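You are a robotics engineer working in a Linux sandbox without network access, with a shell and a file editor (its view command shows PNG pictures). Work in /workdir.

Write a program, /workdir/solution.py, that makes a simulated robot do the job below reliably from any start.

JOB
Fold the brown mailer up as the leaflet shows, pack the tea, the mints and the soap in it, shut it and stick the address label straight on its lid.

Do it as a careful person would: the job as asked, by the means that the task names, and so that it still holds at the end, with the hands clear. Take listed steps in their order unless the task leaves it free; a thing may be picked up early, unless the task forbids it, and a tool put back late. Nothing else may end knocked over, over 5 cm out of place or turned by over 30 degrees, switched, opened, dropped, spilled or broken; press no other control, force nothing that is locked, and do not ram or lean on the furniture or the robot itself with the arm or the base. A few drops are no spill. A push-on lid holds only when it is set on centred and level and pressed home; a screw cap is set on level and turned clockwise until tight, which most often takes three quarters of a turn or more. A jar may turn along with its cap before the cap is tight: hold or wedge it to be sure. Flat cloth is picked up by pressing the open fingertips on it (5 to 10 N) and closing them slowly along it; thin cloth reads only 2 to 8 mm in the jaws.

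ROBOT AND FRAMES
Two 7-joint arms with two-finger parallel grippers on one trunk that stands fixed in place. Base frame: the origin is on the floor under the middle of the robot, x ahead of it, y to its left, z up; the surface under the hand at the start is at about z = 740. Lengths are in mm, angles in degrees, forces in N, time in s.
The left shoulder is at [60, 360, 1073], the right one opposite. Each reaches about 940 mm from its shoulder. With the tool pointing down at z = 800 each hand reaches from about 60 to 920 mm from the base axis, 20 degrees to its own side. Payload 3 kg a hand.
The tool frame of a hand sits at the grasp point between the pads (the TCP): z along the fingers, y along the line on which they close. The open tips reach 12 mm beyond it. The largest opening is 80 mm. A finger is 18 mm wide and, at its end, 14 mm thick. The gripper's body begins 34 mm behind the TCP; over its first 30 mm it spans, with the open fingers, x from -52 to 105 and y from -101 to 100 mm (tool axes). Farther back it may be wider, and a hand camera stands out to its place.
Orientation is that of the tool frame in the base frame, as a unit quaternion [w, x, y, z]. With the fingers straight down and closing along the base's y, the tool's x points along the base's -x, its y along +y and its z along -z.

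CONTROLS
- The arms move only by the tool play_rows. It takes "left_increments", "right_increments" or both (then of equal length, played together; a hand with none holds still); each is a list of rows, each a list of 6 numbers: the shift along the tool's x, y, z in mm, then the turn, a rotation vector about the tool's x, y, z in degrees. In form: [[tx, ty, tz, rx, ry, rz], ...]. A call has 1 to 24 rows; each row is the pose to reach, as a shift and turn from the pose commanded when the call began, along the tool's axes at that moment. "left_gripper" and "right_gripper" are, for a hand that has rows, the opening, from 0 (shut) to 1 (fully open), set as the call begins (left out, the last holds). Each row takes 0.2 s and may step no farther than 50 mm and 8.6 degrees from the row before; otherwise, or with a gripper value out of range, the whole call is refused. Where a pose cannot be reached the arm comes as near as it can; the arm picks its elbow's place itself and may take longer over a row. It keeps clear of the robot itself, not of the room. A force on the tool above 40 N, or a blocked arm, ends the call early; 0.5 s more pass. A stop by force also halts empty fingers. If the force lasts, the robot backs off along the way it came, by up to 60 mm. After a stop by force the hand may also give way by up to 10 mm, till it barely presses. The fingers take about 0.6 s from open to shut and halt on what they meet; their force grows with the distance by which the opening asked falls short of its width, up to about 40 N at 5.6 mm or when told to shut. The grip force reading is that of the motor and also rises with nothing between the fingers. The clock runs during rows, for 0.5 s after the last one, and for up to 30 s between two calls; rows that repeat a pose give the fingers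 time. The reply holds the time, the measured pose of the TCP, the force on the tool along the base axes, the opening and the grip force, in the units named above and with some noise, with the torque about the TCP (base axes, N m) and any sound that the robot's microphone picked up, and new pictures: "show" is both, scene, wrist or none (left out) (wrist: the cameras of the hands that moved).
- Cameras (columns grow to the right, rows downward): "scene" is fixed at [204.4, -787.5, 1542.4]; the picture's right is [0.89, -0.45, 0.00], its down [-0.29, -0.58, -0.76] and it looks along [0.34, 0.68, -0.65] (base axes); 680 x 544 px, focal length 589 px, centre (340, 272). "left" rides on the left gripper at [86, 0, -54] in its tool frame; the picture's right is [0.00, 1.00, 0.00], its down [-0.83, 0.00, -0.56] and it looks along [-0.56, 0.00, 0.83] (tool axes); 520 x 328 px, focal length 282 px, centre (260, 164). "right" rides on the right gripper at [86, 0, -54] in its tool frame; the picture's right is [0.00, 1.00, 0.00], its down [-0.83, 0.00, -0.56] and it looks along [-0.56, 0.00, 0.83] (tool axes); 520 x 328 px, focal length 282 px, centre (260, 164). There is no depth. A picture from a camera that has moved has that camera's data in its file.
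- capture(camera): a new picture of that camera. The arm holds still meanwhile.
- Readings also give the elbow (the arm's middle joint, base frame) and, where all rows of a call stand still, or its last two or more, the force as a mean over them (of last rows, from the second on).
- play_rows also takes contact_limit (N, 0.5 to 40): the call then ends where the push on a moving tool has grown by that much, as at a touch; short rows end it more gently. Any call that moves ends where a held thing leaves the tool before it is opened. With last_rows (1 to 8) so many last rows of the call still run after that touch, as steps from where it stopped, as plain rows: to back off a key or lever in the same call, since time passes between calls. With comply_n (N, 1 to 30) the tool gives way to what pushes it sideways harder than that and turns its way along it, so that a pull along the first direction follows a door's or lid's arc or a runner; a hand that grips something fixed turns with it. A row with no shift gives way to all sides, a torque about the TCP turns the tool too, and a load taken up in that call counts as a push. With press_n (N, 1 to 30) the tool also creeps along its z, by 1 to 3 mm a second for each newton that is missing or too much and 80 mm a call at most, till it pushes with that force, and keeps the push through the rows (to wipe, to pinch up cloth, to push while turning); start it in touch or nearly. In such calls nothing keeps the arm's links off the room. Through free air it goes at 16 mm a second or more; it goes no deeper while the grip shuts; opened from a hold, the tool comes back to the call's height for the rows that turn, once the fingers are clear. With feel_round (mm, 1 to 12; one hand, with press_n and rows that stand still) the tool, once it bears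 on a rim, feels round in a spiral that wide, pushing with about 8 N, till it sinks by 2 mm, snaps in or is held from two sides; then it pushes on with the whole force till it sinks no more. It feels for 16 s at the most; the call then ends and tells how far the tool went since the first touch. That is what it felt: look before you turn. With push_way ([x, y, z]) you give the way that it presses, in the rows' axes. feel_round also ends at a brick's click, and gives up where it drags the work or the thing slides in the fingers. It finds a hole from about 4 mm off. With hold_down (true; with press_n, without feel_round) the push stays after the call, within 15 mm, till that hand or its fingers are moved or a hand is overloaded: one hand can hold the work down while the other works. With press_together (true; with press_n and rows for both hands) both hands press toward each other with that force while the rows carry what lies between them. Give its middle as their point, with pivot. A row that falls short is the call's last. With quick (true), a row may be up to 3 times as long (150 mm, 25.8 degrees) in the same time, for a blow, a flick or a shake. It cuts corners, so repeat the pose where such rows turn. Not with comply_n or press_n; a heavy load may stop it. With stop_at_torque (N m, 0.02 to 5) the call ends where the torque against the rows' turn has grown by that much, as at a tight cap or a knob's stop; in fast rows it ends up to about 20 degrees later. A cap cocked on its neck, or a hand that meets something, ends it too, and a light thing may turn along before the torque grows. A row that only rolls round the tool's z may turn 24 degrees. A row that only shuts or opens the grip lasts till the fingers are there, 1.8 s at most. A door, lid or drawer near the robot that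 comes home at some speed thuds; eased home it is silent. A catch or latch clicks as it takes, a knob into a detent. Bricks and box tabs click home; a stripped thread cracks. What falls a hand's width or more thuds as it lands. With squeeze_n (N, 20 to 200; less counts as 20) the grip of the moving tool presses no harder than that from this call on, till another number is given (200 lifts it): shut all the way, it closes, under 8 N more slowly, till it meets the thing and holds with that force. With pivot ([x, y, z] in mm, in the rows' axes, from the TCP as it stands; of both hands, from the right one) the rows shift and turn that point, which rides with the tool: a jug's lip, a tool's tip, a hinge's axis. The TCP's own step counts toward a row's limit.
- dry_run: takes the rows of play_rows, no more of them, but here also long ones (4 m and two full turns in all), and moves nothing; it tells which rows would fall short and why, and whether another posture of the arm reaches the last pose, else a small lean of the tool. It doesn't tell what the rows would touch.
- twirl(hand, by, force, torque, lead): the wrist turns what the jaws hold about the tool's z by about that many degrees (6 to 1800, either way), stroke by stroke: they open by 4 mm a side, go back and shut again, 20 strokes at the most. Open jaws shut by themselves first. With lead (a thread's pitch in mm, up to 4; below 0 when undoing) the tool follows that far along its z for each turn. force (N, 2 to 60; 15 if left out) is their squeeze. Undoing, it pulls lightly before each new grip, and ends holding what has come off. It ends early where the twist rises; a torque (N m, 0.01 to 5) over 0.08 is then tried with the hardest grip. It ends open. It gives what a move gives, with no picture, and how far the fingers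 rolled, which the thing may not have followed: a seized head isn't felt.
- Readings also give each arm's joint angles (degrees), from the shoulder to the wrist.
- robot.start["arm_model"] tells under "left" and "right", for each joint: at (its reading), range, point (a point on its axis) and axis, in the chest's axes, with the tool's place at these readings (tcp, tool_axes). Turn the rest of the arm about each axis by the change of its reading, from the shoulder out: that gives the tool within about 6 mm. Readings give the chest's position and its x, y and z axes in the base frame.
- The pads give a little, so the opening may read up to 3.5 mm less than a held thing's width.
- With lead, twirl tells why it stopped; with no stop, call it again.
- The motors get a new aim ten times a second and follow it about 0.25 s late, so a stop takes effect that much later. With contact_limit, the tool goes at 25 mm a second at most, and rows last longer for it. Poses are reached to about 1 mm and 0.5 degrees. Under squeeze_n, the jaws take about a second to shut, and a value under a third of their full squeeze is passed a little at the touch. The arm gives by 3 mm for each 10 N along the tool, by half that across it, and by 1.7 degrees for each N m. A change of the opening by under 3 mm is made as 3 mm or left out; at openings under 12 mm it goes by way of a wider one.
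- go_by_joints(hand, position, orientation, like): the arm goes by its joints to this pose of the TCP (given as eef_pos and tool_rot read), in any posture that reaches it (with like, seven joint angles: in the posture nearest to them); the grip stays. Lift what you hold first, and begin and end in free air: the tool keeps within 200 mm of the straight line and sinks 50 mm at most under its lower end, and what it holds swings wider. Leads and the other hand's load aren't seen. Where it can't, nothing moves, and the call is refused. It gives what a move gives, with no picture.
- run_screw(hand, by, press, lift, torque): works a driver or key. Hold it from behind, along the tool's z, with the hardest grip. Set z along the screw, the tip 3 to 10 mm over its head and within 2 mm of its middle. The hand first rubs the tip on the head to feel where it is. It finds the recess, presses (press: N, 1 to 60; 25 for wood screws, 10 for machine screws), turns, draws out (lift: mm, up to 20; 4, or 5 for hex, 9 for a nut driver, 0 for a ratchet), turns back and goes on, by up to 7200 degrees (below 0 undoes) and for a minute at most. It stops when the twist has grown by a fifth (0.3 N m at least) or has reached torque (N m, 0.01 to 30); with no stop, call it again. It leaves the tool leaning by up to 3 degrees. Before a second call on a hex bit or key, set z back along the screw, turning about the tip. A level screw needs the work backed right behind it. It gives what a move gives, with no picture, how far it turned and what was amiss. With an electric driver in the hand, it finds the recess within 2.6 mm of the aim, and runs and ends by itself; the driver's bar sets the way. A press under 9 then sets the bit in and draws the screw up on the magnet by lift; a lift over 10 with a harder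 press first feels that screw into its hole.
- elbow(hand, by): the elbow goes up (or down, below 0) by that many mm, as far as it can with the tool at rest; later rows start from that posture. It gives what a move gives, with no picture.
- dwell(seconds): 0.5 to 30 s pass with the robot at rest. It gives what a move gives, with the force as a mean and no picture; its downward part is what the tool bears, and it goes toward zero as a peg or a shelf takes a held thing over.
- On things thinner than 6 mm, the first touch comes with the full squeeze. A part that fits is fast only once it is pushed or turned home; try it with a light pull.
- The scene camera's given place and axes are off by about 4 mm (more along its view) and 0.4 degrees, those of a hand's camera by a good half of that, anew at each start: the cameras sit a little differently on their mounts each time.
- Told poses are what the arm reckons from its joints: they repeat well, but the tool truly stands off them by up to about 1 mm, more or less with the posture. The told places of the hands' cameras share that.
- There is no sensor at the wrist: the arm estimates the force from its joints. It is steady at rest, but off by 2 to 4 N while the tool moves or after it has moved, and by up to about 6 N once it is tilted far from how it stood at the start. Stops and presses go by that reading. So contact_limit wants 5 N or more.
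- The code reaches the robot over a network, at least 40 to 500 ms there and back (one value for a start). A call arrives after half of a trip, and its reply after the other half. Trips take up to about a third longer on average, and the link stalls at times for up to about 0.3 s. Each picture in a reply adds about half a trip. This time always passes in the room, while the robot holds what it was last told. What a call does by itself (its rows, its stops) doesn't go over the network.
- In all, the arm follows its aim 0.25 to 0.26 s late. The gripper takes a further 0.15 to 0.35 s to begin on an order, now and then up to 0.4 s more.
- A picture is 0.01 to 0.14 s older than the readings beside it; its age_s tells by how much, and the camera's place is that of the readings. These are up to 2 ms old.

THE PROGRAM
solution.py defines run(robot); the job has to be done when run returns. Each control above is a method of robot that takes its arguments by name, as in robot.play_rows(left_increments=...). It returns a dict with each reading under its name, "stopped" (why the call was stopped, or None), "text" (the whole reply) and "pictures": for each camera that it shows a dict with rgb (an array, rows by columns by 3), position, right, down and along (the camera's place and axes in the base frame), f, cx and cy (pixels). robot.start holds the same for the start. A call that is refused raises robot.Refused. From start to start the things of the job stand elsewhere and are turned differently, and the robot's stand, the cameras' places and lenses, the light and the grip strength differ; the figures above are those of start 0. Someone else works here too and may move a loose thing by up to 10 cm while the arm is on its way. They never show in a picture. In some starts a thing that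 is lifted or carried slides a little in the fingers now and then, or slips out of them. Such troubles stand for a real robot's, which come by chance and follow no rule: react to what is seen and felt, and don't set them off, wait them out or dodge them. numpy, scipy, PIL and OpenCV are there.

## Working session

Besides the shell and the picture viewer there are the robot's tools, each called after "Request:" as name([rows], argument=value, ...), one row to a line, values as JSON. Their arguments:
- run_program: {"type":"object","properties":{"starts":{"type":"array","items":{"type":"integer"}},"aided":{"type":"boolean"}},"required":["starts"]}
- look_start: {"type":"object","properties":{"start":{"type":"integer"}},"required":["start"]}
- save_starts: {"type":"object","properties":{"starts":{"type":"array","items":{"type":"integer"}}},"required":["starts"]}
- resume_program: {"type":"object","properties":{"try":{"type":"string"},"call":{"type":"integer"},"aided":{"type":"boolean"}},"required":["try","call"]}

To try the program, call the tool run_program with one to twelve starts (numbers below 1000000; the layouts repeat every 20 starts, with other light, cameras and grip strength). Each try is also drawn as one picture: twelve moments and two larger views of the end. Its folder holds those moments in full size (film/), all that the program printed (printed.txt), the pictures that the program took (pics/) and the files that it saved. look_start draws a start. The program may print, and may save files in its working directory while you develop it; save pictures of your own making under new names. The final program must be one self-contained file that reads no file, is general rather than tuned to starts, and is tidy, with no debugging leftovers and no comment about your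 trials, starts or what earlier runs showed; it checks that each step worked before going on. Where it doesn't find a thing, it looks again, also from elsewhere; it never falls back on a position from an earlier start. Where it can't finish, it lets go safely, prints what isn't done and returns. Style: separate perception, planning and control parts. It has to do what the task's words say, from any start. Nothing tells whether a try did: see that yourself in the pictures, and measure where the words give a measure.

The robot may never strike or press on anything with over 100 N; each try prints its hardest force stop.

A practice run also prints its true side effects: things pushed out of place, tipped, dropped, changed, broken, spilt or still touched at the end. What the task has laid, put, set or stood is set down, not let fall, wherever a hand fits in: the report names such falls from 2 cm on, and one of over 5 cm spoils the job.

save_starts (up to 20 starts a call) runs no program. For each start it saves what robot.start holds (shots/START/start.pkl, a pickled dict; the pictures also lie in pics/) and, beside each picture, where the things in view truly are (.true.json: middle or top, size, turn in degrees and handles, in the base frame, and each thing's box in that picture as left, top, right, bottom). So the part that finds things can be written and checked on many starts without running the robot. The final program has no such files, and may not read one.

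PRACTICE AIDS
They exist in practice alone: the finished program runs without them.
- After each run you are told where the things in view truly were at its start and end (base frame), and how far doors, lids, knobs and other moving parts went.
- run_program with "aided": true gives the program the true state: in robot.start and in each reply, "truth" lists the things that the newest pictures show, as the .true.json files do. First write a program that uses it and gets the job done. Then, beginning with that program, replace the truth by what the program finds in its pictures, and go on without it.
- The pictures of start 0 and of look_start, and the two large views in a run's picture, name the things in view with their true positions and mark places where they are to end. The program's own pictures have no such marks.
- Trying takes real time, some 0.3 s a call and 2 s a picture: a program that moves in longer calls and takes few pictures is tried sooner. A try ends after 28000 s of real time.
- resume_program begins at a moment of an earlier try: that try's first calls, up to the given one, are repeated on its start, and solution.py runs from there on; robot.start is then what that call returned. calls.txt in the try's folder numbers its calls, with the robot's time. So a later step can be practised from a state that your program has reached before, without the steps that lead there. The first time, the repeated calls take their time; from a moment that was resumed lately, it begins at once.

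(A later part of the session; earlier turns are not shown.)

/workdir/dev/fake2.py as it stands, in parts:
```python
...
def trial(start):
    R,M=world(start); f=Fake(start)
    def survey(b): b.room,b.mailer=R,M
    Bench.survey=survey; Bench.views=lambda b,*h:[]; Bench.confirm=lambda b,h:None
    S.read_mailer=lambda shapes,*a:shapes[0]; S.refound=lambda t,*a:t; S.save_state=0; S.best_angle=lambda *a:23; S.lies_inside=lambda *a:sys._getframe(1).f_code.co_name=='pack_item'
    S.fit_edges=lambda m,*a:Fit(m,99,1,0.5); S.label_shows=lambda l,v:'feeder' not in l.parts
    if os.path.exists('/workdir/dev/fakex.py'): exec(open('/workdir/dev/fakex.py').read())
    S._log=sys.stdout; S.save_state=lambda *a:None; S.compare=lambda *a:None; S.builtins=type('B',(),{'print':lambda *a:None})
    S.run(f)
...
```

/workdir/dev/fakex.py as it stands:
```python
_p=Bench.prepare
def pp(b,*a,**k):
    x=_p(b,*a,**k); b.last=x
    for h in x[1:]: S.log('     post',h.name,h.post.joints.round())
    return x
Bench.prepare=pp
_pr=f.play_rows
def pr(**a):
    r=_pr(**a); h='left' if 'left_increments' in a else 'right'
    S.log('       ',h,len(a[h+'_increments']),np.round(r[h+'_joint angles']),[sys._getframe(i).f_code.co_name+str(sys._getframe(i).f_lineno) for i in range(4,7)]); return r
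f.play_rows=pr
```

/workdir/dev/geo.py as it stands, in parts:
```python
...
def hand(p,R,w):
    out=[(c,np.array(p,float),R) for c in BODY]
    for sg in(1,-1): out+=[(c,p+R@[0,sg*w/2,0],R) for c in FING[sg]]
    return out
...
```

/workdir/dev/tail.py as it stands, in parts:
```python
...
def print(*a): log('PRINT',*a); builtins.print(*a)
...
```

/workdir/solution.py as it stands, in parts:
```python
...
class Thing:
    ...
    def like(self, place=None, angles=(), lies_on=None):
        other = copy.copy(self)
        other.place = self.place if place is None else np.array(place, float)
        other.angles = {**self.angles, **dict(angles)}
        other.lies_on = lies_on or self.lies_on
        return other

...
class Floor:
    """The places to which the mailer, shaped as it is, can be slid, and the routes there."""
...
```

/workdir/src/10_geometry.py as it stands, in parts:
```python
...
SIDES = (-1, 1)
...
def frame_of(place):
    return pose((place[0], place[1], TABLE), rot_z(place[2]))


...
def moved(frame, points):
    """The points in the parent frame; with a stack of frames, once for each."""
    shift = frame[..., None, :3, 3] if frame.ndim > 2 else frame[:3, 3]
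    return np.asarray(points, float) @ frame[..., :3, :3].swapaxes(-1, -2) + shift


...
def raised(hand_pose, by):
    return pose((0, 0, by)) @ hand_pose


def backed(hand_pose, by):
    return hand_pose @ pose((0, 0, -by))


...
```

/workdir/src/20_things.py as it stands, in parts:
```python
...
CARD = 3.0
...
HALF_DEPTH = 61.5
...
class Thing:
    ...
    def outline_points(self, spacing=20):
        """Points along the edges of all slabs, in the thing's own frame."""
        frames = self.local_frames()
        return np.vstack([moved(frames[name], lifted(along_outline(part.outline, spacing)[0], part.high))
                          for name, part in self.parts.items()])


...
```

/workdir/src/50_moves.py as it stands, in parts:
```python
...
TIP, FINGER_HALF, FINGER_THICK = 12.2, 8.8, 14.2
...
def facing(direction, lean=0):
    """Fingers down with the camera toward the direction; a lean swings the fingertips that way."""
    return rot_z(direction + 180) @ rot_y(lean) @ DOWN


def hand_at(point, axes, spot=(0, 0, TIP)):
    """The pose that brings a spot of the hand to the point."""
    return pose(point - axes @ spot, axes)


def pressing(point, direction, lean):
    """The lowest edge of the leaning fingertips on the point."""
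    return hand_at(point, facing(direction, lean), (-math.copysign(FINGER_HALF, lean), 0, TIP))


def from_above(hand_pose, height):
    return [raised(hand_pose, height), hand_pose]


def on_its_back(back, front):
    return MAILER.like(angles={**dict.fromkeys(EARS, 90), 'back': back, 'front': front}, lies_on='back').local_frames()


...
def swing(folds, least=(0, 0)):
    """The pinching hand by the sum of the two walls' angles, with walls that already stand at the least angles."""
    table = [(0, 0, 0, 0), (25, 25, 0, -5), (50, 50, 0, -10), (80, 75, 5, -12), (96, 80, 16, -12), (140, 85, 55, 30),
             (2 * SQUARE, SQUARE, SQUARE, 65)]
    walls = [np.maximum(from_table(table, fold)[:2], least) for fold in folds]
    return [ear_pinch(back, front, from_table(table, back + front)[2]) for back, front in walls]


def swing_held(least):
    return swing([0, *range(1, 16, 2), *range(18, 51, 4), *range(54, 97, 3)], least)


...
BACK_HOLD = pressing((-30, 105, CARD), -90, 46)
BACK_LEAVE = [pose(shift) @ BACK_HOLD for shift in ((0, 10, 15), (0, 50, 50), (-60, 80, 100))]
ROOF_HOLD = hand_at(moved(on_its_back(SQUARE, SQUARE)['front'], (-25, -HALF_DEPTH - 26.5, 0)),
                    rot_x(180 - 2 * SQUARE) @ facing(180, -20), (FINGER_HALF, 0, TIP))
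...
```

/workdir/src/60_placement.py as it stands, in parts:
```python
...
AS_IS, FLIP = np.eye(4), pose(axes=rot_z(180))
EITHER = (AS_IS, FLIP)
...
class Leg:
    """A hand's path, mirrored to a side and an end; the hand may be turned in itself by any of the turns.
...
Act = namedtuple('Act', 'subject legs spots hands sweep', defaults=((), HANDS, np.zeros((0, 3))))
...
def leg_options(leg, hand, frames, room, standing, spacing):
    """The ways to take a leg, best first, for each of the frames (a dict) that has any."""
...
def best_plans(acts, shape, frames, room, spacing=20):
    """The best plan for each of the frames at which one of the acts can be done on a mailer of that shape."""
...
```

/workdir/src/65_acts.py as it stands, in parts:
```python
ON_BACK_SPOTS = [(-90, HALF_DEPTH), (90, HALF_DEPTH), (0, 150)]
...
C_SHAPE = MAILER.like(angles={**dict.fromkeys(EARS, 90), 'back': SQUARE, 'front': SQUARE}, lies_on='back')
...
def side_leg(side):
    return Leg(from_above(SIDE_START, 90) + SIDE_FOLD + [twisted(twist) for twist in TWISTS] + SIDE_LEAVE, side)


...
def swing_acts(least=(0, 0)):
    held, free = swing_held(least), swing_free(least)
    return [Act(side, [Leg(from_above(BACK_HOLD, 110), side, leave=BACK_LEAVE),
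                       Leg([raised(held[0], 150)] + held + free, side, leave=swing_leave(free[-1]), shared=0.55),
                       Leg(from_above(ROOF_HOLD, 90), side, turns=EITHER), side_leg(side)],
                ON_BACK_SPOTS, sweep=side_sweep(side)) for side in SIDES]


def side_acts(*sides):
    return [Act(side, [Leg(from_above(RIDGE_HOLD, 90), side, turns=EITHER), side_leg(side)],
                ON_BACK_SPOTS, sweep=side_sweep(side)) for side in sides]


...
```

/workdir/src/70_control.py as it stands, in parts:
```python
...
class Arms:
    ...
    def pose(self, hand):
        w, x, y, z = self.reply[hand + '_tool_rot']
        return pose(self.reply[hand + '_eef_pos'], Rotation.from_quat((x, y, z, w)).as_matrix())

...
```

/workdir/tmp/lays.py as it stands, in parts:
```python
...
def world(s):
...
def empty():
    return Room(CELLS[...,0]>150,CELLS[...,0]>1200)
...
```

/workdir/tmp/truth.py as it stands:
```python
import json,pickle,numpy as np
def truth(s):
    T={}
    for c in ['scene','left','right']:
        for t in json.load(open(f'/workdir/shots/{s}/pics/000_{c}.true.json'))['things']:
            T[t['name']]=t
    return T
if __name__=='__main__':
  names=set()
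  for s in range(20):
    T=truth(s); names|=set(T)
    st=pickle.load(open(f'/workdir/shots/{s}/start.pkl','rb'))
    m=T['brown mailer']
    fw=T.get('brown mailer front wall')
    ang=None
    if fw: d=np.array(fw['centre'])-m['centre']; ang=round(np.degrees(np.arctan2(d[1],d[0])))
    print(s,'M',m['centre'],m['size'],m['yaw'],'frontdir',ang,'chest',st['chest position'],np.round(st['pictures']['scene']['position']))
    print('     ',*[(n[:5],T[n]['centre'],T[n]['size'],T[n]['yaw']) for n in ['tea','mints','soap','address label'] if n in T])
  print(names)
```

```bash
cd /workdir && sed -i "s|exec(open('/workdir/dev/fakex.py').read())|exec(open('/workdir/dev/fakex.py').read(),dict(globals(),f=f))|" dev/fake2.py
python dev/fake2.py 11 | head -24 | cut -c1-200;  python dev/fake2.py 4 | grep -B16 -m1 'out of reach' | cut -c1-200
```

```text
== fold_ear #0 t=0 real=0
     post right [116.  -6. -74. 148. -59.  26.  94.]
     post left [ -57.   27.   82.  137.  -37.   44. -128.]
  plan ('ear', -1, 1) rl [407.  16. -90.] merit 13
        right 5 [ 93.  34. -47. 148. -28.  -9.  83.] ['follow1471', 'touch1479', 'fold_ear1742']
        right 2 [ 91.  38. -45. 146. -27. -11.  84.] ['follow1471', 'touch1482', 'fold_ear1742']
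        right 5 [ 91.  39. -44. 146. -27. -12.  84.] ['follow1471', 'touch1483', 'fold_ear1742']
        right 6 [ 91.  39. -44. 146. -27. -12.  84.] ['follow1471', 'press1495', 'fold_ear1743']
        left 6 [ -26.   42.   44.  132.  -61.   29. -113.] ['follow1471', 'fold_ear1749', 'g2102']
        left 4 [ -25.   42.   43.  132.  -62.   29. -112.] ['follow1471', 'fold_ear1750', 'g2102']
        left 7 [ -24.   43.   43.  131.  -62.   29. -111.] ['follow1471', 'fold_ear1752', 'g2102']
        left 3 [ -24.   43.   43.  131.  -62.   29. -111.] ['follow1471', 'fold_ear1754', 'g2102']
        left 22 [ -48.   52.   58.  139.  -54.   15. -130.] ['follow1471', 'fold_ear1755', 'g2102']
        left 4 [ -45.   51.   52.  138.  -57.   15. -129.] ['follow1471', 'fold_ear1756', 'g2102']
        left 24 [ -13.   46.   46.  122.  -57.   34. -107.] ['follow1471', 'fold_ear1761', 'g2102']
        left 15 [ -40.   29.   70.  133.  -38.   42. -122.] ['follow1471', 'fold_ear1761', 'g2102']
        right 4 [114.  14. -71. 151. -35.   8.  80.] ['follow1471', 'rise1498', 'fold_ear1762']
   #17 play_rows out of reach [ 155.   -1. -113.  149.  -55.   22.   92.]
PRINT fold 4 of the ears: out of reach [ 155.   -1. -113.  149.  -55.   22.   92.]
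        right 3 [114.  14. -71. 151. -35.   8.  80.] ['withdraw1415', 'stand_back1539', 'do_job2021']
        right 3 [128.   9. -85. 151. -42.  13.  85.] ['withdraw1419', 'stand_back1539', 'do_job2021']
   #19 play_rows out of reach [ 156.   12. -111.  153.  -34.   13.   79.]
        right 4 [128.   9. -85. 151. -42.  13.  85.] ['withdraw1419', 'stand_back1539', 'do_job2021']
   #20 play_rows out of reach [ 155.   10. -110.  153.  -36.   14.   80.]
        right 4 [ 24.  34.  17. 100.  16.  30. -56.] ['follow1471', 'rise1498', 'fold_ear1762']
== fold_ear #77 t=0 real=8
     post left [-47.  13.  69. 139.  24.  34. -98.]
     post right [ 19.  39.  15.  84.  -9.  60. -44.]
  plan ('ear', -1, 1) lr [560. 120. 170.] merit 13
        left 5 [-24.  36.  43. 138.   6.  13. -93.] ['follow1471', 'touch1479', 'fold_ear1742']
        left 2 [-22.  39.  41. 137.   5.  11. -93.] ['follow1471', 'touch1482', 'fold_ear1742']
        left 5 [-21.  40.  40. 136.   4.  11. -93.] ['follow1471', 'touch1483', 'fold_ear1742']
        left 6 [-21.  40.  40. 136.   4.  11. -93.] ['follow1471', 'press1495', 'fold_ear1743']
        right 6 [ 21.  55.  13.  82. -12.  46. -43.] ['follow1471', 'fold_ear1749', 'g2102']
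        right 4 [ 21.  56.  13.  82. -12.  45. -43.] ['follow1471', 'fold_ear1750', 'g2102']
        right 7 [ 21.  55.  13.  84. -12.  44. -42.] ['follow1471', 'fold_ear1752', 'g2102']
        right 3 [ 21.  55.  13.  85. -13.  44. -42.] ['follow1471', 'fold_ear1754', 'g2102']
        right 22 [ 16.  64.  21.  58.  -0.  84. -51.] ['follow1471', 'fold_ear1755', 'g2102']
        right 4 [ 18.  72.  19.  48.  -3.  82. -52.] ['follow1471', 'fold_ear1756', 'g2102']
        right 24 [ 18.  74.  20.  42.  -1.  91. -52.] ['follow1471', 'fold_ear1761', 'g2102']
   #90 play_rows out of reach [ 22.  88.  21.  14.   0. 107. -52.]Traceback (most recent call last):
  File "/workdir/solution.py", line 2018, in do_job
    step(bench)
    ~~~~^^^^^^^
  File "/workdir/solution.py", line 2102, in g
    x=f(*a,**k)
  File "/workdir/solution.py", line 1762, in fold_ear
    holder.rise(170)
    ~~~~~~~~~~~^^^^^
  File "/workdir/solution.py", line 1498, in rise
    self.follow([raised(self.aim, height)])
    ~~~~~~~~~~~^^^^^^^^^^^^^^^^^^^^^^^^^^^^
  File "/workdir/solution.py", line 1471, in follow
    self.arms.follow(self.name, list(self.before @ np.array(poses) @ self.post.after), opening, **options)
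    ~~~~~~~~~~~~~~~~^^^^^^^^^^^^^^^^^^^^^^^^^^^^^^^^^^^^^^^^^^^^^^^^^^^^^^^^^^^^^^^^^^^^^^^^^^^^^^^^^^^^^^
  File "/workdir/solution.py", line 1401, in follow
    raise Setback(trouble)
solution.Setback: out of reach [ 155.   -1. -113.  149.  -55.   22.   92.]

During handling of the above exception, another exception occurred:

Traceback (most recent call last):
  File "/workdir/solution.py", line 2124, in run
    try: (G.get('experiment') or do_job)(b)
         ~~~~~~~~~~~~~~~~~~~~~~~~~~~~~~~^^^
  File "/workdir/solution.py", line 2021, in do_job
    bench.stand_back()
    ~~~~~~~~~~~~~~~~^^
  File "/workdir/solution.py", line 1539, in stand_back
    self.arms.withdraw(hand, hand in self.free_hands())
    ~~~~~~~~~~~~~~~~~~^^^^^^^^^^^^^^^^^^^^^^^^^^^^^^^^^
  File "/workdir/solution.py", line 1415, in withdraw
    self.follow(hand, [self.aims[hand]] * 3, self.opening(hand) + 12, squeeze_n=200)
    ~~~~~~~~~~~^^^^^^^^^^^^^^^^^^^^^^^^^^^^^^^^^^^^^^^^^^^^^^^^^^^^^^^^^^^^^^^^^^^^^
  File "/workdir/solution.py", line 1399, in follow
    trouble = self.play(hand, batch, opening, options)
  File "/workdir/solution.py", line 1385, in play
    self.reply, self.last_moved = self.robot.play_rows(**arguments, **options), hand
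                                  ~~~~~~~~~~~~~~~~~~~~^^^^^^^^^^^^^^^^^^^^^^^^
  File "/workdir/solution.py", line 2064, in call
    try: r=getattr(s.r,name)(**kw)
           ~~~~~~~~~~~~~~~~~^^^^^^
  File "<string>", line 10, in pr
  File "/workdir/solution.py", line 2041, in log
    def log(*a): _log.write(' '.join(str(x) for x in a)+'\n'); _log.flush()
                                                               ~~~~~~~~~~^^
BrokenPipeError: [Errno 32] Broken pipe

During handling of the above exception, another exception occurred:

Traceback (most recent call last):
  File "/workdir/dev/fake2.py", line 42, in <module>
    trial(int(sys.argv[1]))
    ~~~~~^^^^^^^^^^^^^^^^^^
  File "/workdir/dev/fake2.py", line 41, in trial
    S.run(f)
    ~~~~~^^^
  File "/workdir/solution.py", line 2126, in run
    except Exception: log(traceback.format_exc())
                      ~~~^^^^^^^^^^^^^^^^^^^^^^^^
  File "/workdir/solution.py", line 2041, in log
    def log(*a): _log.write(' '.join(str(x) for x in a)+'\n'); _log.flush()
                                                               ~~~~~~~~~~^^
BrokenPipeError: [Errno 32] Broken pipe
Exception ignored on flushing sys.stdout:
BrokenPipeError: [Errno 32] Broken pipe
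Traceback (most recent call last):
  File "/workdir/solution.py", line 2018, in do_job
    step(bench)
    ~~~~^^^^^^^
  File "/workdir/solution.py", line 2102, in g
    x=f(*a,**k)
  File "/workdir/solution.py", line 1761, in fold_ear
    worker.follow(EAR_OVER + [raised(EAR_OVER[-1], 100)])
    ~~~~~~~~~~~~~^^^^^^^^^^^^^^^^^^^^^^^^^^^^^^^^^^^^^^^^
  File "/workdir/solution.py", line 1471, in follow
    self.arms.follow(self.name, list(self.before @ np.array(poses) @ self.post.after), opening, **options)
    ~~~~~~~~~~~~~~~~^^^^^^^^^^^^^^^^^^^^^^^^^^^^^^^^^^^^^^^^^^^^^^^^^^^^^^^^^^^^^^^^^^^^^^^^^^^^^^^^^^^^^^
  File "/workdir/solution.py", line 1401, in follow
    raise Setback(trouble)
solution.Setback: out of reach [ 22.  88.  21.  14.   0. 107. -52.]

During handling of the above exception, another exception occurred:

Traceback (most recent call last):
  File "/workdir/solution.py", line 2124, in run
    try: (G.get('experiment') or do_job)(b)
         ~~~~~~~~~~~~~~~~~~~~~~~~~~~~~~~^^^
  File "/workdir/solution.py", line 2021, in do_job
    bench.stand_back()
    ~~~~~~~~~~~~~~~~^^
  File "/workdir/solution.py", line 1539, in stand_back
    self.arms.withdraw(hand, hand in self.free_hands())
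    ~~~~~~~~~~~~~~~~~~^^^^^^^^^^^^^^^^^^^^^^^^^^^^^^^^^
  File "/workdir/solution.py", line 1415, in withdraw
    self.follow(hand, [self.aims[hand]] * 3, self.opening(hand) + 12, squeeze_n=200)
    ~~~~~~~~~~~^^^^^^^^^^^^^^^^^^^^^^^^^^^^^^^^^^^^^^^^^^^^^^^^^^^^^^^^^^^^^^^^^^^^^
  File "/workdir/solution.py", line 1399, in follow
    trouble = self.play(hand, batch, opening, options)
  File "/workdir/solution.py", line 1385, in play
    self.reply, self.last_moved = self.robot.play_rows(**arguments, **options), hand
                                  ~~~~~~~~~~~~~~~~~~~~^^^^^^^^^^^^^^^^^^^^^^^^
  File "/workdir/solution.py", line 2064, in call
    try: r=getattr(s.r,name)(**kw)
           ~~~~~~~~~~~~~~~~~^^^^^^
  File "<string>", line 10, in pr
  File "/workdir/solution.py", line 2041, in log
    def log(*a): _log.write(' '.join(str(x) for x in a)+'\n'); _log.flush()
                                                               ~~~~~~~~~~^^
BrokenPipeError: [Errno 32] Broken pipe

During handling of the above exception, another exception occurred:

Traceback (most recent call last):
  File "/workdir/dev/fake2.py", line 42, in <module>
    trial(int(sys.argv[1]))
    ~~~~~^^^^^^^^^^^^^^^^^^
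  File "/workdir/dev/fake2.py", line 41, in trial
    S.run(f)
    ~~~~~^^^
  File "/workdir/solution.py", line 2126, in run
    except Exception: log(traceback.format_exc())
                      ~~~^^^^^^^^^^^^^^^^^^^^^^^^
  File "/workdir/solution.py", line 2041, in log
    def log(*a): _log.write(' '.join(str(x) for x in a)+'\n'); _log.flush()
                                                               ~~~~~~~~~~^^
BrokenPipeError: [Errno 32] Broken pipe
Exception ignored on flushing sys.stdout:
BrokenPipeError: [Errno 32] Broken pipe
```

```bash
cd /workdir && rm dev/fakex.py; cat > tmp/t14.py <<'E'
import sys; sys.path+=['/workdir/tmp']
from lays import *
R=empty()
def table(acts,shape,R,xs=range(260,721,40),ys=(0,80,160,240)):
    fr={(x,y,a):frame_of((x,y,a)) for x in xs for y in ys for a in range(-180,180,15)}
    P=best_plans(acts,shape,fr,R)
    for y in ys:
        print('y',y,' '*2,''.join('%4d'%a for a in range(-180,180,15)))
        for x in xs:
            if any((x,y,a) in P for a in range(-180,180,15)): print('  x',x,''.join('%4d'%P[x,y,a].merit if (x,y,a) in P else '   .' for a in range(-180,180,15)))
if __name__=='__main__': table(swing_acts(),C_SHAPE,R,ys=(0,120))
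E
time python tmp/t14.py
```

```text
y 0    -180-165-150-135-120-105 -90 -75 -60 -45 -30 -15   0  15  30  45  60  75  90 105 120 135 150 165
  x 340    .   .   .   .   .   .   5   .   .   .   .   .   .   .   .   .   .   .   .   .   .   .   .   .
  x 380    .   .   .   .   .   .   6   .   .   .   .   .   .   .   .   .   .   .   .   .   .   .   .   .
  x 540    .   .   .   .   .   .   .   .   .   .   .   .   .   8   .   .   .   .   .   .   .   .   .   8
  x 580    .   .   .   .   .   .   .   .   .   .   .   .   .   8   6   .   .   8   .   8   .   .   6   8
  x 620    .   .   .   .   .   .   .   .   .   .   .   .   .   .  18  11   8  16   5  16   8  11  18   .
  x 660    .   .   .   .   .   .   .   .   .   .   .   .   .   .  17  18  11  18   3  18  11  18  17   .
  x 700    .   .   .   .   .   .   .   .   .   .   .   .   .   .  15  18  15  18   .  18  15  18  15   .
y 120    -180-165-150-135-120-105 -90 -75 -60 -45 -30 -15   0  15  30  45  60  75  90 105 120 135 150 165
  x 340    .   .   .   .   .   .   6   .   .   .   .   .   .   .   .   .   .   .   .   .   .   .   .   .
  x 380    .   .   .   .   .   4   .   .   .   .   .   .   .   .   .   .   .   .   .   .   .   .   .   .
  x 420    .   .   .   .   .   4   .   .   .   .   .   .   .   .   .   .   .   .   .   .   .   .   .   .
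  x 540    6   .   .   .   .   .   .   .   .   .   .   .   .   .   .   .   .   .   .   .   .   .   4   .
  x 580    8   .   .   .   .   .   .   .   .   .   .   .   .   .   .   .   .   3   8   .   .   .   6  10
  x 620    .   .   .   .   .   .   .   .   .   .   .   .   .   .   .   8   9   5  16   .   9  11  14  15
  x 660    .   .   .   .   .   .   .   .   .   .   .   .   .   .   .  16  13   7   .   5  16  18  18   4
  x 700    .   .   .   .   .   .   .   .   .   .   .   .   .   .   .   6  15   9   .  11  18  18  14   .
real	0m1.651s
user	0m1.775s
sys	0m0.080s
```

```bash
cd /workdir && cat > tmp/t15.py <<'E'
from t14 import *
out=C_SHAPE.outline_points(45); out=out[out[:,2]>30]
def legmap(leg,hand,ys=(0,),xs=range(280,681,50),R=R,step=20):
    fr={(x,y,a):frame_of((x,y,a)) for x in xs for y in ys for a in range(-180,180,step)}
    O=leg_options(leg,hand,fr,R,out,20)
    for y in ys:
        print(hand[0],'y%4d'%y,''.join('%4d'%a for a in range(-180,180,step)))
        for x in xs: print('  x',x,''.join('%4d'%max(o.merit for o in O[x,y,a]) if (x,y,a) in O else '   .' for a in range(-180,180,step)))
if __name__=='__main__':
  a=swing_acts()[1]
  for i,n in enumerate(('holder','swinger','roofer','worker')):
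    print(n); legmap(a.legs[i],('right','left')[i%2],xs=range(320,621,100)); legmap(a.legs[i],('left','right')[i%2],xs=range(320,621,100))
E
cd tmp; python t15.py
```

```text
holder
r y   0 -180-160-140-120-100 -80 -60 -40 -20   0  20  40  60  80 100 120 140 160
  x 320   14  22  24  24  24  22   .   .  20   .   .   .   .   .   .   .   .   3
  x 420   24  24  24  24   .   .   .   .   .  20   .   .   .   .   .   .   .  19
  x 520   24  24  24   .   .   .   .   .   .   .  24   6   .   .  12   2  14  24
  x 620   24  24   .   .   .   .   .   .   .   .  24  24  20  24  24   8  24  24
l y   0 -180-160-140-120-100 -80 -60 -40 -20   0  20  40  60  80 100 120 140 160
  x 320   12   .   .  24  24  24  24  24   4   3   .   .   .   .   .   .   .   7
  x 420    .   .   .  14   5  24  24  24  21  13   3   .   .   .   .   .   5  15
  x 520    .   .   .   .   .   .  24  24  24  21  19   5   7   .   7  24  24   .
  x 620    .   .   .   .   .   .   .  24  24  24  24  14  10  24  24  24  16   .
swinger
l y   0 -180-160-140-120-100 -80 -60 -40 -20   0  20  40  60  80 100 120 140 160
  x 320    .   .   .   .   .   .   7  17   8   .   .   .   .   .   .   .   .   .
  x 420    .   .   .   .   .   .   .  24  17  17   .   .   .   .   .   .   .   .
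  x 520    .   .   .   .   .   .   .   .  17  14   .   .   .   3   .   .   .   4
  x 620    .   .   .   .   .   .   .   .   .   .   .   .   .   .  14  11  13  23
r y   0 -180-160-140-120-100 -80 -60 -40 -20   0  20  40  60  80 100 120 140 160
  x 320    .   .   .   .   .   .   .   .   .   .   .   .   .   .   .   .   .   .
  x 420    .   2   .  10  11   .   .   .   .   .   .  12   .   .   .   .   .   .
  x 520    .   8   .  16   .   .   .   .   .   .   .   .  24  10   .   .   .   .
  x 620   17  20  24   .   .   .   .   .   .   .   .   .   .   .   .   .   .   .
roofer
r y   0 -180-160-140-120-100 -80 -60 -40 -20   0  20  40  60  80 100 120 140 160
  x 320   24  24  24  24  24  24  24  24  18   .   5   8   .   6  12  12  20  24
  x 420   24  24  24  24  24  24  24  24  24  24  24  22  24  20  22  24  24  24
  x 520   24  24  24  24  24  24  24  24  24  24  24  24  24  24  24  24  24  24
  x 620   24  24  24  19  21  24  24  24  24  24  24  24  24  24  24  24  24  24
l y   0 -180-160-140-120-100 -80 -60 -40 -20   0  20  40  60  80 100 120 140 160
  x 320   24  24  24  24  24  22  14  14  12   7   4  10  14  14  21  24  24  24
  x 420   24  24  24  24  24  24  24  21  20  20  21  24  24  24  24  24  24  24
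  x 520   24  24  24  24  24  24  24  23  24  24  24  24  24  24  24  24  24  24
  x 620   19  23  24  24  24  24  24  24  24  24  24  24  24  24  24  24  24  24
worker
l y   0 -180-160-140-120-100 -80 -60 -40 -20   0  20  40  60  80 100 120 140 160
  x 320    .   .   .   .   .   .  24  24  24  17   .   .   .   .   .   .   .   .
  x 420    .   .   .   .   .   .   .  23  24  17  11   .   .   .   .   .   .   .
  x 520    .   .   .   .   .   .   .   .   .  17  14   .   .   .   .   .   .   7
  x 620    .   .   .   .   .   .   .   .   .   .   .   .   .   .  19  22  22  11
r y   0 -180-160-140-120-100 -80 -60 -40 -20   0  20  40  60  80 100 120 140 160
  x 320    .   .   .   .   .  11   .   .   .   .   .   .   .   .   .   .   .   .
  x 420    .   .   .   .  15   .   .   .   .   .   .   2   .   .   .   .   .   .
  x 520    .   4   7  15   .   .   .   .   .   .   .   .   .  10   .   .   .   .
  x 620    .   9  16   .   .   .   .   .   .   .   .   .   .   .   4   .   .   .
```

```bash
cd /workdir/tmp && cat > t16.py <<'E'
from t14 import *
out=C_SHAPE.outline_points(45); out=out[out[:,2]>30]
a=swing_acts()[1]; A=range(-135,-64,10); xs=range(260,501,40)
for y in (-160,-80,0,80,160):
    fr={(x,t):frame_of((x,y,t)) for x in xs for t in A}
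    O=[leg_options(l,h,fr,R,out,8) for l,h in zip(a.legs,('left','right')*2)]
    P=best_plans([a._replace(hands=('left',))],C_SHAPE,fr,R,8)
    print('y',y,'holder / swinger / worker / all, yaw',list(A))
    for x in xs: print(x,' | '.join(''.join('%3d'%max(o.merit for o in o_[x,t]) if (x,t) in o_ else '  .' for t in A) for o_ in (O[0],O[1],O[3])),'|',''.join('%3d'%P[x,t].merit if (x,t) in P else '  .' for t in A))
E
python t16.py
```

```text
y -160 holder / swinger / worker / all, yaw [-135, -125, -115, -105, -95, -85, -75, -65]
260   .  .  . 22 24 24 24 24 |   .  .  .  .  .  .  .  . |   .  .  .  .  .  .  6 13 |   .  .  .  .  .  .  .  .
300   .  .  .  . 24 24 24 24 |   .  .  .  .  .  .  .  . |   .  .  .  .  .  6 13 19 |   .  .  .  .  .  .  .  .
340   .  .  .  .  9 24 24 24 |   .  .  .  .  .  .  .  . |   .  .  .  .  6 13 19 21 |   .  .  .  .  .  .  .  .
380   .  .  .  .  . 18 24 24 |   .  .  .  .  .  .  .  . |   .  .  .  6 13 19 16  . |   .  .  .  .  .  .  .  .
420   .  .  .  .  .  . 24 24 |   .  .  .  .  .  .  .  . |   .  .  4 13 18  2  .  . |   .  .  .  .  .  .  .  .
460   .  .  .  .  .  .  . 24 |   5  .  2  6  8  .  .  . |   .  5 11 18  .  .  .  . |   .  .  .  .  .  .  .  .
500   .  .  .  .  .  .  .  . |  10  8 11  6  .  .  .  . |   5 12 17  .  .  .  .  . |   .  .  .  .  .  .  .  .
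y -80 holder / swinger / worker / all, yaw [-135, -125, -115, -105, -95, -85, -75, -65]
260   . 18 24 24 24 24 24 24 |   .  .  .  .  .  .  .  . |   .  .  .  .  .  .  7 14 |   .  .  .  .  .  .  .  .
300   .  5 19 24 24 24 24 24 |   .  .  .  .  .  .  .  . |   .  .  .  .  .  6 12 19 |   .  .  .  .  .  .  .  .
340   .  .  . 19 24 24 24 24 |   .  .  .  .  .  .  .  . |   .  .  .  .  5 10 17  . |   .  .  .  .  .  .  .  .
380   .  .  .  . 20 24 24 24 |   .  .  .  .  .  4  5  . |   .  .  .  5 11 17  .  . |   .  .  .  .  .  4  .  .
420   .  .  .  .  . 21 24 24 |   6  6  4  5  8  6  .  7 |   .  .  . 12 15  .  .  . |   .  .  .  .  .  .  .  .
460   .  .  .  .  .  . 24 24 |  14 11  9 11  5  .  .  . |   .  .  8 16  .  .  .  . |   .  .  .  .  .  .  .  .
500   .  .  .  .  .  .  . 24 |  17 16 14  6  .  .  .  . |   3  8 14  .  .  .  .  . |   .  .  .  .  .  .  .  .
y 0 holder / swinger / worker / all, yaw [-135, -125, -115, -105, -95, -85, -75, -65]
260  24 24 24 24 24 24 24 24 |   .  .  .  .  .  .  .  . |   .  .  .  .  .  .  7 16 |   .  .  .  .  .  .  .  .
300  22 24 24 24 24 24 24 24 |   .  .  .  .  .  .  4  5 |   .  .  .  .  .  6 15  . |   .  .  .  .  .  .  4  .
340   9 12 23 24 24 24 24 24 |   .  .  .  .  .  6  9  . |   .  .  .  .  5 13  .  . |   .  .  .  .  .  6  .  .
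380   .  .  . 22 24 24 24 24 |   .  .  .  .  5 12  .  . |   .  .  .  8 13  4  .  . |   .  .  .  .  5  4  .  .
420   .  .  .  4 20 24 24 24 |   6  8 10 12 14  .  .  . |   .  .  5 13  .  .  .  . |   .  .  .  4  .  .  .  .
460   .  .  .  .  . 19 24 24 |  12 16 19 17  .  .  .  . |   .  4 12 14  .  .  .  . |   .  .  .  .  .  .  .  .
500   .  .  .  .  .  . 20 24 |  10 22 20  .  .  .  .  . |   7 12 15  .  .  .  .  . |   .  .  .  .  .  .  .  .
y 80 holder / swinger / worker / all, yaw [-135, -125, -115, -105, -95, -85, -75, -65]
260  24 24 24 24 24 24 24 24 |   .  .  .  .  .  .  .  8 |   .  .  .  .  .  6 15  . |   .  .  .  .  .  .  .  .
300  24 24 24 24 24 24 24 24 |   .  .  .  .  .  3 11  . |   .  .  .  .  5 14  .  . |   .  .  .  .  .  3  .  .
340  24 24 24 24 24 24 24 24 |   .  .  .  .  . 10  .  . |   .  .  .  5 12  4  .  . |   .  .  .  .  .  4  .  .
380  16 23 24 24 24 24 24 24 |   .  .  .  6  8  .  .  . |   .  .  6 12 15  .  .  . |   .  .  .  6  8  .  .  .
420   .  .  . 22 24 24 24 24 |   3  6 15 20  5  .  .  . |   4  5 13 14  .  .  .  . |   .  .  . 14  .  .  .  .
460   .  .  .  6 12 24 24 24 |  13 12 14 14  .  .  .  . |   8 10 15  2  .  .  .  . |   .  .  .  .  .  .  .  .
500   .  .  .  .  .  . 23 24 |  21 23 20  .  .  .  .  . |  13 16 12  .  .  .  .  . |   .  .  .  .  .  .  .  .
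y 160 holder / swinger / worker / all, yaw [-135, -125, -115, -105, -95, -85, -75, -65]
260  24 24 24 24 24 24 24 24 |   .  .  .  .  .  .  .  . |   .  .  .  6 11 16  .  . |   .  .  .  .  .  .  .  .
300  24 24 24 24 24 24 24 24 |   .  .  .  .  .  5  .  . |   .  .  .  8 13  .  .  . |   .  .  .  .  .  .  .  .
340  24 24 24 24 24 24 24 24 |   .  .  .  .  7  .  .  . |   .  .  8 15 14  .  .  . |   .  .  .  .  7  .  .  .
380  24 24 24 24 24 24 24 24 |   .  .  .  8  9  .  .  . |   .  6 12 16  .  .  .  . |   .  .  .  8  .  .  .  .
420  24 24 24 24 24 24 24 24 |   5  6 13 14  .  .  .  . |   6 14 17 10  .  .  .  . |   .  6 13 10  .  .  .  .
460   9 12  . 11 23 24 24 24 |  13 16 20  .  .  .  .  . |  17 19 13  .  .  .  .  . |   .  .  .  .  .  .  .  .
500   .  .  .  .  . 15 24 24 |  20 24 16  .  .  .  .  . |  22 16  .  .  .  .  .  . |   .  .  .  .  .  .  .  .
```

```bash
cd /workdir/tmp && cat > t17.py <<'E'
from t14 import *
out=C_SHAPE.outline_points(45); out=out[out[:,2]>30]
a=swing_acts()[1]; A=range(-70,31,10); xs=range(300,541,40)
for y in (-160,-80,0,80):
    fr={(x,t):frame_of((x,y,t)) for x in xs for t in A}
    Ps=[best_plans([a._replace(hands=(h,),legs=a.legs[i:j])],C_SHAPE,fr,R,12) for h,i,j in(('right',0,2),('left',1,3),('right',2,4))]
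    print('y',y,'holder+swinger / swinger+roofer / roofer+worker, yaw',list(A))
    for x in xs: print(x,' | '.join(''.join('%3d'%P[x,t].merit if (x,t) in P else '  .' for t in A) for P in Ps))
E
python t17.py
```

```text
y -160 holder+swinger / swinger+roofer / roofer+worker, yaw [-70, -60, -50, -40, -30, -20, -10, 0, 10, 20, 30]
300   .  .  .  .  .  .  .  .  .  .  . |   .  .  .  .  .  .  .  .  .  .  . |   .  .  .  3  .  3  3  .  .  .  .
340   .  .  .  .  .  .  .  .  .  .  . |   .  .  8  9  6  4  .  .  .  .  . |   .  .  .  .  4  6  6  3  .  .  .
380   .  .  .  .  .  .  .  .  .  .  . |   .  .  .  .  3  .  .  .  .  .  . |   .  .  .  .  .  .  .  .  .  .  .
420   .  .  .  .  .  .  .  .  .  .  . |   .  .  .  .  .  .  .  .  .  .  . |   .  .  .  .  .  .  .  .  .  .  .
460   .  .  .  .  .  .  .  .  .  .  . |   .  .  .  .  .  .  .  .  .  .  . |   .  .  .  .  .  .  .  .  .  .  .
500   .  .  .  .  .  .  .  .  .  .  . |   .  .  .  .  .  .  .  .  .  .  . |   .  .  .  .  .  .  .  .  .  .  .
540   .  .  .  .  .  .  .  .  .  .  . |   .  .  .  .  .  .  .  .  .  .  . |   .  .  .  .  .  .  .  .  .  .  .
y -80 holder+swinger / swinger+roofer / roofer+worker, yaw [-70, -60, -50, -40, -30, -20, -10, 0, 10, 20, 30]
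300   .  .  .  .  .  .  .  .  .  .  . |   .  3  8  9  9  9  4  .  .  .  . |   .  .  4  6  9  6  7  8  3  .  .
340   .  .  .  .  .  .  .  .  .  .  . |   .  5  7  9  9  9  9  .  .  .  . |   .  .  .  3  8  9  9  9  8  .  .
380   .  .  .  .  .  .  .  .  .  .  . |   .  .  6  9  9  9  9  .  .  .  . |   .  .  .  .  3  9  9  9  9  .  .
420   .  .  .  .  .  .  .  .  .  .  . |   .  .  .  8  9  9  9  .  .  .  . |   .  .  .  .  .  8  9  9  9  .  .
460   .  .  .  .  .  .  .  .  .  .  . |   .  .  .  .  9  9  9  .  .  .  . |   .  .  .  .  .  .  4  6  3  .  .
500   .  .  .  .  .  .  .  .  .  .  . |   .  .  .  .  9  9  8  .  .  .  . |   .  .  .  .  .  .  .  .  .  .  .
540   .  .  .  .  .  .  .  .  .  .  . |   .  .  .  .  .  9  .  .  .  .  . |   .  .  .  .  .  .  .  .  .  .  .
y 0 holder+swinger / swinger+roofer / roofer+worker, yaw [-70, -60, -50, -40, -30, -20, -10, 0, 10, 20, 30]
300   .  .  .  .  .  .  .  .  .  .  . |   3  .  3  .  .  .  .  .  .  .  . |   4  6  8  9  8  9 12  8  6  .  .
340   .  .  .  .  .  .  .  .  .  .  . |   .  .  .  8  .  .  4  5  .  .  . |   .  4  6  9 10 11 14 12  9  4  .
380   .  .  .  .  .  .  .  .  .  .  . |   .  .  .  6  9  7  9  9  .  .  . |   .  .  3  5  8 11 12  9  9  9  .
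420   .  .  .  .  .  .  .  .  .  .  . |   .  .  4  5  9  9  9  9  .  .  . |   .  .  .  .  4  6  9  9  9  9  .
460   .  .  .  .  .  .  .  .  .  .  . |   .  .  .  5  8  9  9  9  .  .  . |   .  .  .  .  .  3  9  9  9  9  .
500   .  .  .  .  .  .  .  .  .  .  . |   .  .  .  5  8  9  9  9  .  .  . |   .  .  .  .  .  .  7  9  9  9  3
540   .  .  .  .  .  .  .  .  .  .  . |   .  .  .  .  .  9  9  9  .  .  . |   .  .  .  .  .  .  .  .  3  .  .
y 80 holder+swinger / swinger+roofer / roofer+worker, yaw [-70, -60, -50, -40, -30, -20, -10, 0, 10, 20, 30]
300   .  .  .  .  .  .  .  .  .  .  . |   .  .  .  .  .  .  .  .  9  .  . |   4  6  9  9  8 10 13 11  4  .  .
340   .  .  .  .  .  .  .  .  .  .  . |   .  .  .  .  .  .  .  5  7  .  . |   .  4  7 10 12 14 16 17 12  .  .
380   .  .  .  .  .  .  .  .  .  .  . |   .  .  .  .  .  .  .  .  .  .  3 |   .  .  4  7 10 12 14 15 16 10  .
420   .  .  .  .  .  .  .  .  .  .  . |   .  .  .  .  6  .  .  .  5  .  . |   .  .  .  5  8 10 12 14 14  9  7
460   .  .  .  .  .  .  .  .  .  .  . |   .  .  .  .  5  9  9  9  9  .  . |   .  .  .  .  3  6 10 11  9  9  9
500   .  .  .  .  .  .  .  .  .  .  . |   .  .  .  .  5  8  9  9  9  .  . |   .  .  .  .  .  .  3  9  9  9  9
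540   .  .  .  .  .  .  .  .  .  .  . |   .  .  .  .  .  8  9  9  9  .  . |   .  .  .  .  .  .  3  8  9  9  9
```

```bash
cd /workdir/tmp && cat > t18.py <<'E'
from t14 import *
a=swing_acts()[1]; A=range(-70,31,10); xs=range(300,541,40)
V={'-90,46':((-30,105),-90,46),'-60,46':((0,105),-60,46),'-45,50':((0,108),-45,50),'90,-28':((-30,105),90,-28),'115,-28':((20,105),115,-28),'70,-28':((-30,105),70,-28),'180,-20':((-30,105),180,-20),'0,30':((-30,105),0,30)}
res={}
for k,(p,d,l) in V.items():
    H=pressing((*p,CARD),d,l); leg=Leg(from_above(H,110),1,leave=[pose(s)@H for s in((0,10,15),(0,50,50),(-60,80,100))])
    fr={(x,y,t):frame_of((x,y,t)) for x in xs for t in A for y in(-160,-80,0,80)}
    res[k]=best_plans([a._replace(hands=('right',),legs=[leg]+a.legs[1:2])],C_SHAPE,fr,R,12)
    print(k,len(res[k]))
for y in(-80,0):
  print(y,[k for k in V if res[k]])
  for x in xs: print(x,' | '.join(''.join('%3d'%P[x,y,t].merit if (x,y,t) in P else '  .' for t in A) for P in res.values() if P))
E
python t18.py
```

```text
-90,46 0
-60,46 0
-45,50 0
90,-28 0
115,-28 0
70,-28 0
180,-20 0
0,30 0
-80 []
300 
340 
380 
420 
460 
500 
540 
0 []
300 
340 
380 
420 
460 
500 
540 
```

```bash
cd /workdir/tmp && cat > t19.py <<'E'
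from t14 import *
import solution as S
for s in (2,3,10,12,5):
    R,M=world(s); F=Floor(M.like(angles=EARSUP),R); t=time.time()
    ok=np.nonzero((F.margins>8)&(F.costs<6000))[0]
    P=best_plans(swing_acts(),C_SHAPE,{n:frame_of(F.places[n]) for n in ok},R,10)
    b=sorted(P,key=lambda n:-P[n].merit)
    print(s,len(ok),len(P),sum(P[n].merit>6 for n in P),'%.0fs'%(time.time()-t),[(*F.places[n].astype(int).tolist(),round(P[n].merit,1),int(F.margins[n])) for n in b[:6]])
E
python t19.py
```

```text
2 8315 0 0 29s []
3 5822 50 6 27s [(300, -80, -100, np.float64(8.8), 10), (300, -100, -100, np.float64(7.8), 8), (300, 20, -80, np.float64(7.4), 10), (300, 40, -80, np.float64(7.3), 10), (300, -60, -100, np.float64(6.8), 10), (540, 40, 95, np.float64(6.7), 19)]
10 5105 2 0 17s [(320, -20, -90, np.float64(4.5), 35), (340, 0, -90, np.float64(3.9), 17)]
12 9110 154 43 44s [(300, -40, -100, np.float64(10.0), 10), (300, 40, -80, np.float64(10.0), 10), (300, -80, -100, np.float64(9.9), 10), (300, 80, -80, np.float64(9.9), 10), (320, -100, -95, np.float64(9.8), 27), (300, 60, -80, np.float64(9.8), 10)]
5 12457 74 9 62s [(300, 80, -80, np.float64(8.3), 10), (400, 260, -120, np.float64(8.3), 40), (300, 100, -80, np.float64(7.8), 10), (400, 240, -120, np.float64(7.6), 36), (300, -20, -100, np.float64(7.4), 10), (300, -40, -100, np.float64(7.3), 10)]
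```

```bash
cd /workdir/tmp && cat > t20.py <<'E'
from t14 import *
def roof(x,back,front,r=26.5): return hand_at(moved(on_its_back(back,front)['front'],(x,-HALF_DEPTH-r,0)),facing(180,-20),(FINGER_HALF,0,TIP))
def acts(last,turns=(AS_IS,)):
    held=swing_held((0,0)); free=[raised(p,-4) for p in swing(range(100,last+1,4))]
    cl=[roof(-55,86,last-86),roof(-55,88,88)]
    return [Act(s,[Leg(from_above(BACK_HOLD,110),-s,leave=BACK_LEAVE),Leg([raised(held[0],150)]+held+free,-s,leave=[backed(free[-1],70),pose((40,0,60))@backed(free[-1],70)],shared=0.7,turns=turns),
        Leg([raised(cl[0],90)]+cl,-s,turns=EITHER,leave=[raised(cl[1],90)]),Leg(from_above(ROOF_HOLD,90),s,turns=EITHER),side_leg(s)],ON_BACK_SPOTS) for s in SIDES]
if __name__=='__main__':
  table(side_acts(*SIDES),C_SHAPE,R,xs=range(300,681,60),ys=(0,120))
  for last in(152,): print(last); table(acts(last),C_SHAPE,R,xs=range(300,681,60),ys=(0,120))
E
python t20.py
```

```text
y 0    -180-165-150-135-120-105 -90 -75 -60 -45 -30 -15   0  15  30  45  60  75  90 105 120 135 150 165
  x 300    9   8   7   3   .  14   .  14   .   3   7   8   9   3   .   .   .   .   .   .   .   .   .   3
  x 360    4   5   3   .   .   .  14   .   .   .   3   5   4   .   .   .   .   .   .   .   .   .   .   .
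  x 420    .   .   .   .   .   8   .   8   .   .   .   .   .   .   .   .   .   .   .   .   .   .   .   .
  x 480    .   .   .   .   8   .   .   .   8   .   .   .   .   .   .   .   .   .   .   .   .   .   .   .
  x 540    .   5   8  11  12   .   .   .  12  11   8   5   .   6   8   .   .   .   3   .   .   .   8   6
  x 600    .   .  17  15   .   .   .   .   .  15  17   .   .   .  19  21  18  17   7  17  18  21  19   .
  x 660    .   4  14   .   .   .   .   .   .   .  14   4   .   .   8  22  24  21   3  21  24  22   8   .
y 120    -180-165-150-135-120-105 -90 -75 -60 -45 -30 -15   0  15  30  45  60  75  90 105 120 135 150 165
  x 300    .   .   .   5  13   6   8   8   6   5   8  16  14   3   .   .   .   .   .   .   .   .   .   .
  x 360    .   .   .   .   4  17   6   3   8   9  11  16  17  12   .   .   .   .   .   .   .   .   .   .
  x 420    .   .   .   3  10  14   9   5   .   .   .   8  11  11   6   .   .   .   .   .   .   .   .   .
  x 480    .   .   .  15  16   .   .   .   4   .   .   .   .   .   .   .   .   .   .   .   .   .   .   .
  x 540    6   .   .  19   .   .   .   .  14   5   .   .   .   .   .   .   .   .  10   .   .   .   .   .
  x 600    .   .   .   9   .   .   .   .   .  15   9   6   6   .   .  11  16  24  18   4  12  11  10   .
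  x 660    4  12  18   .   .   .   .   .   .   .  15   6   .   .   .  16  24  24  13   5  21  21   .   .
152
y 0    -180-165-150-135-120-105 -90 -75 -60 -45 -30 -15   0  15  30  45  60  75  90 105 120 135 150 165
  x 360    .   .   .   .   .   .   9   .   .   .   .   .   .   .   .   .   .   .   .   .   .   .   .   .
  x 420    .   .   .   .   .   8   .   8   .   .   .   .   .   .   .   .   .   .   .   .   .   .   .   .
  x 540    .   .   .   .   .   .   .   .   .   .   .   .   .   .   .   .   .   .   3   .   .   .   .   .
  x 600    .   .   .   .   .   .   .   .   .   .   .   .   .   .   .   .  10   .   7   .  10   .   .   .
  x 660    .   .   .   .   .   .   .   .   .   .   .   .   .   .   .   .   .   5   3   5   .   .   .   .
y 120    -180-165-150-135-120-105 -90 -75 -60 -45 -30 -15   0  15  30  45  60  75  90 105 120 135 150 165
  x 360    .   .   .   .   3   .   5   .   .   .   .   .   .   .   .   .   .   .   .   .   .   .   .   .
  x 420    .   .   .   3   6   .   .   .   .   .   .   .   .   .   .   .   .   .   .   .   .   .   .   .
  x 600    .   .   .   .   .   .   .   .   .   .   .   .   .   .   .   9   .   .   .   .   .   .   .   .
  x 660    .   .   .   .   .   .   .   .   .   .   .   .   .   .   .   .   .  15  13   .   .   .   .   .
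```

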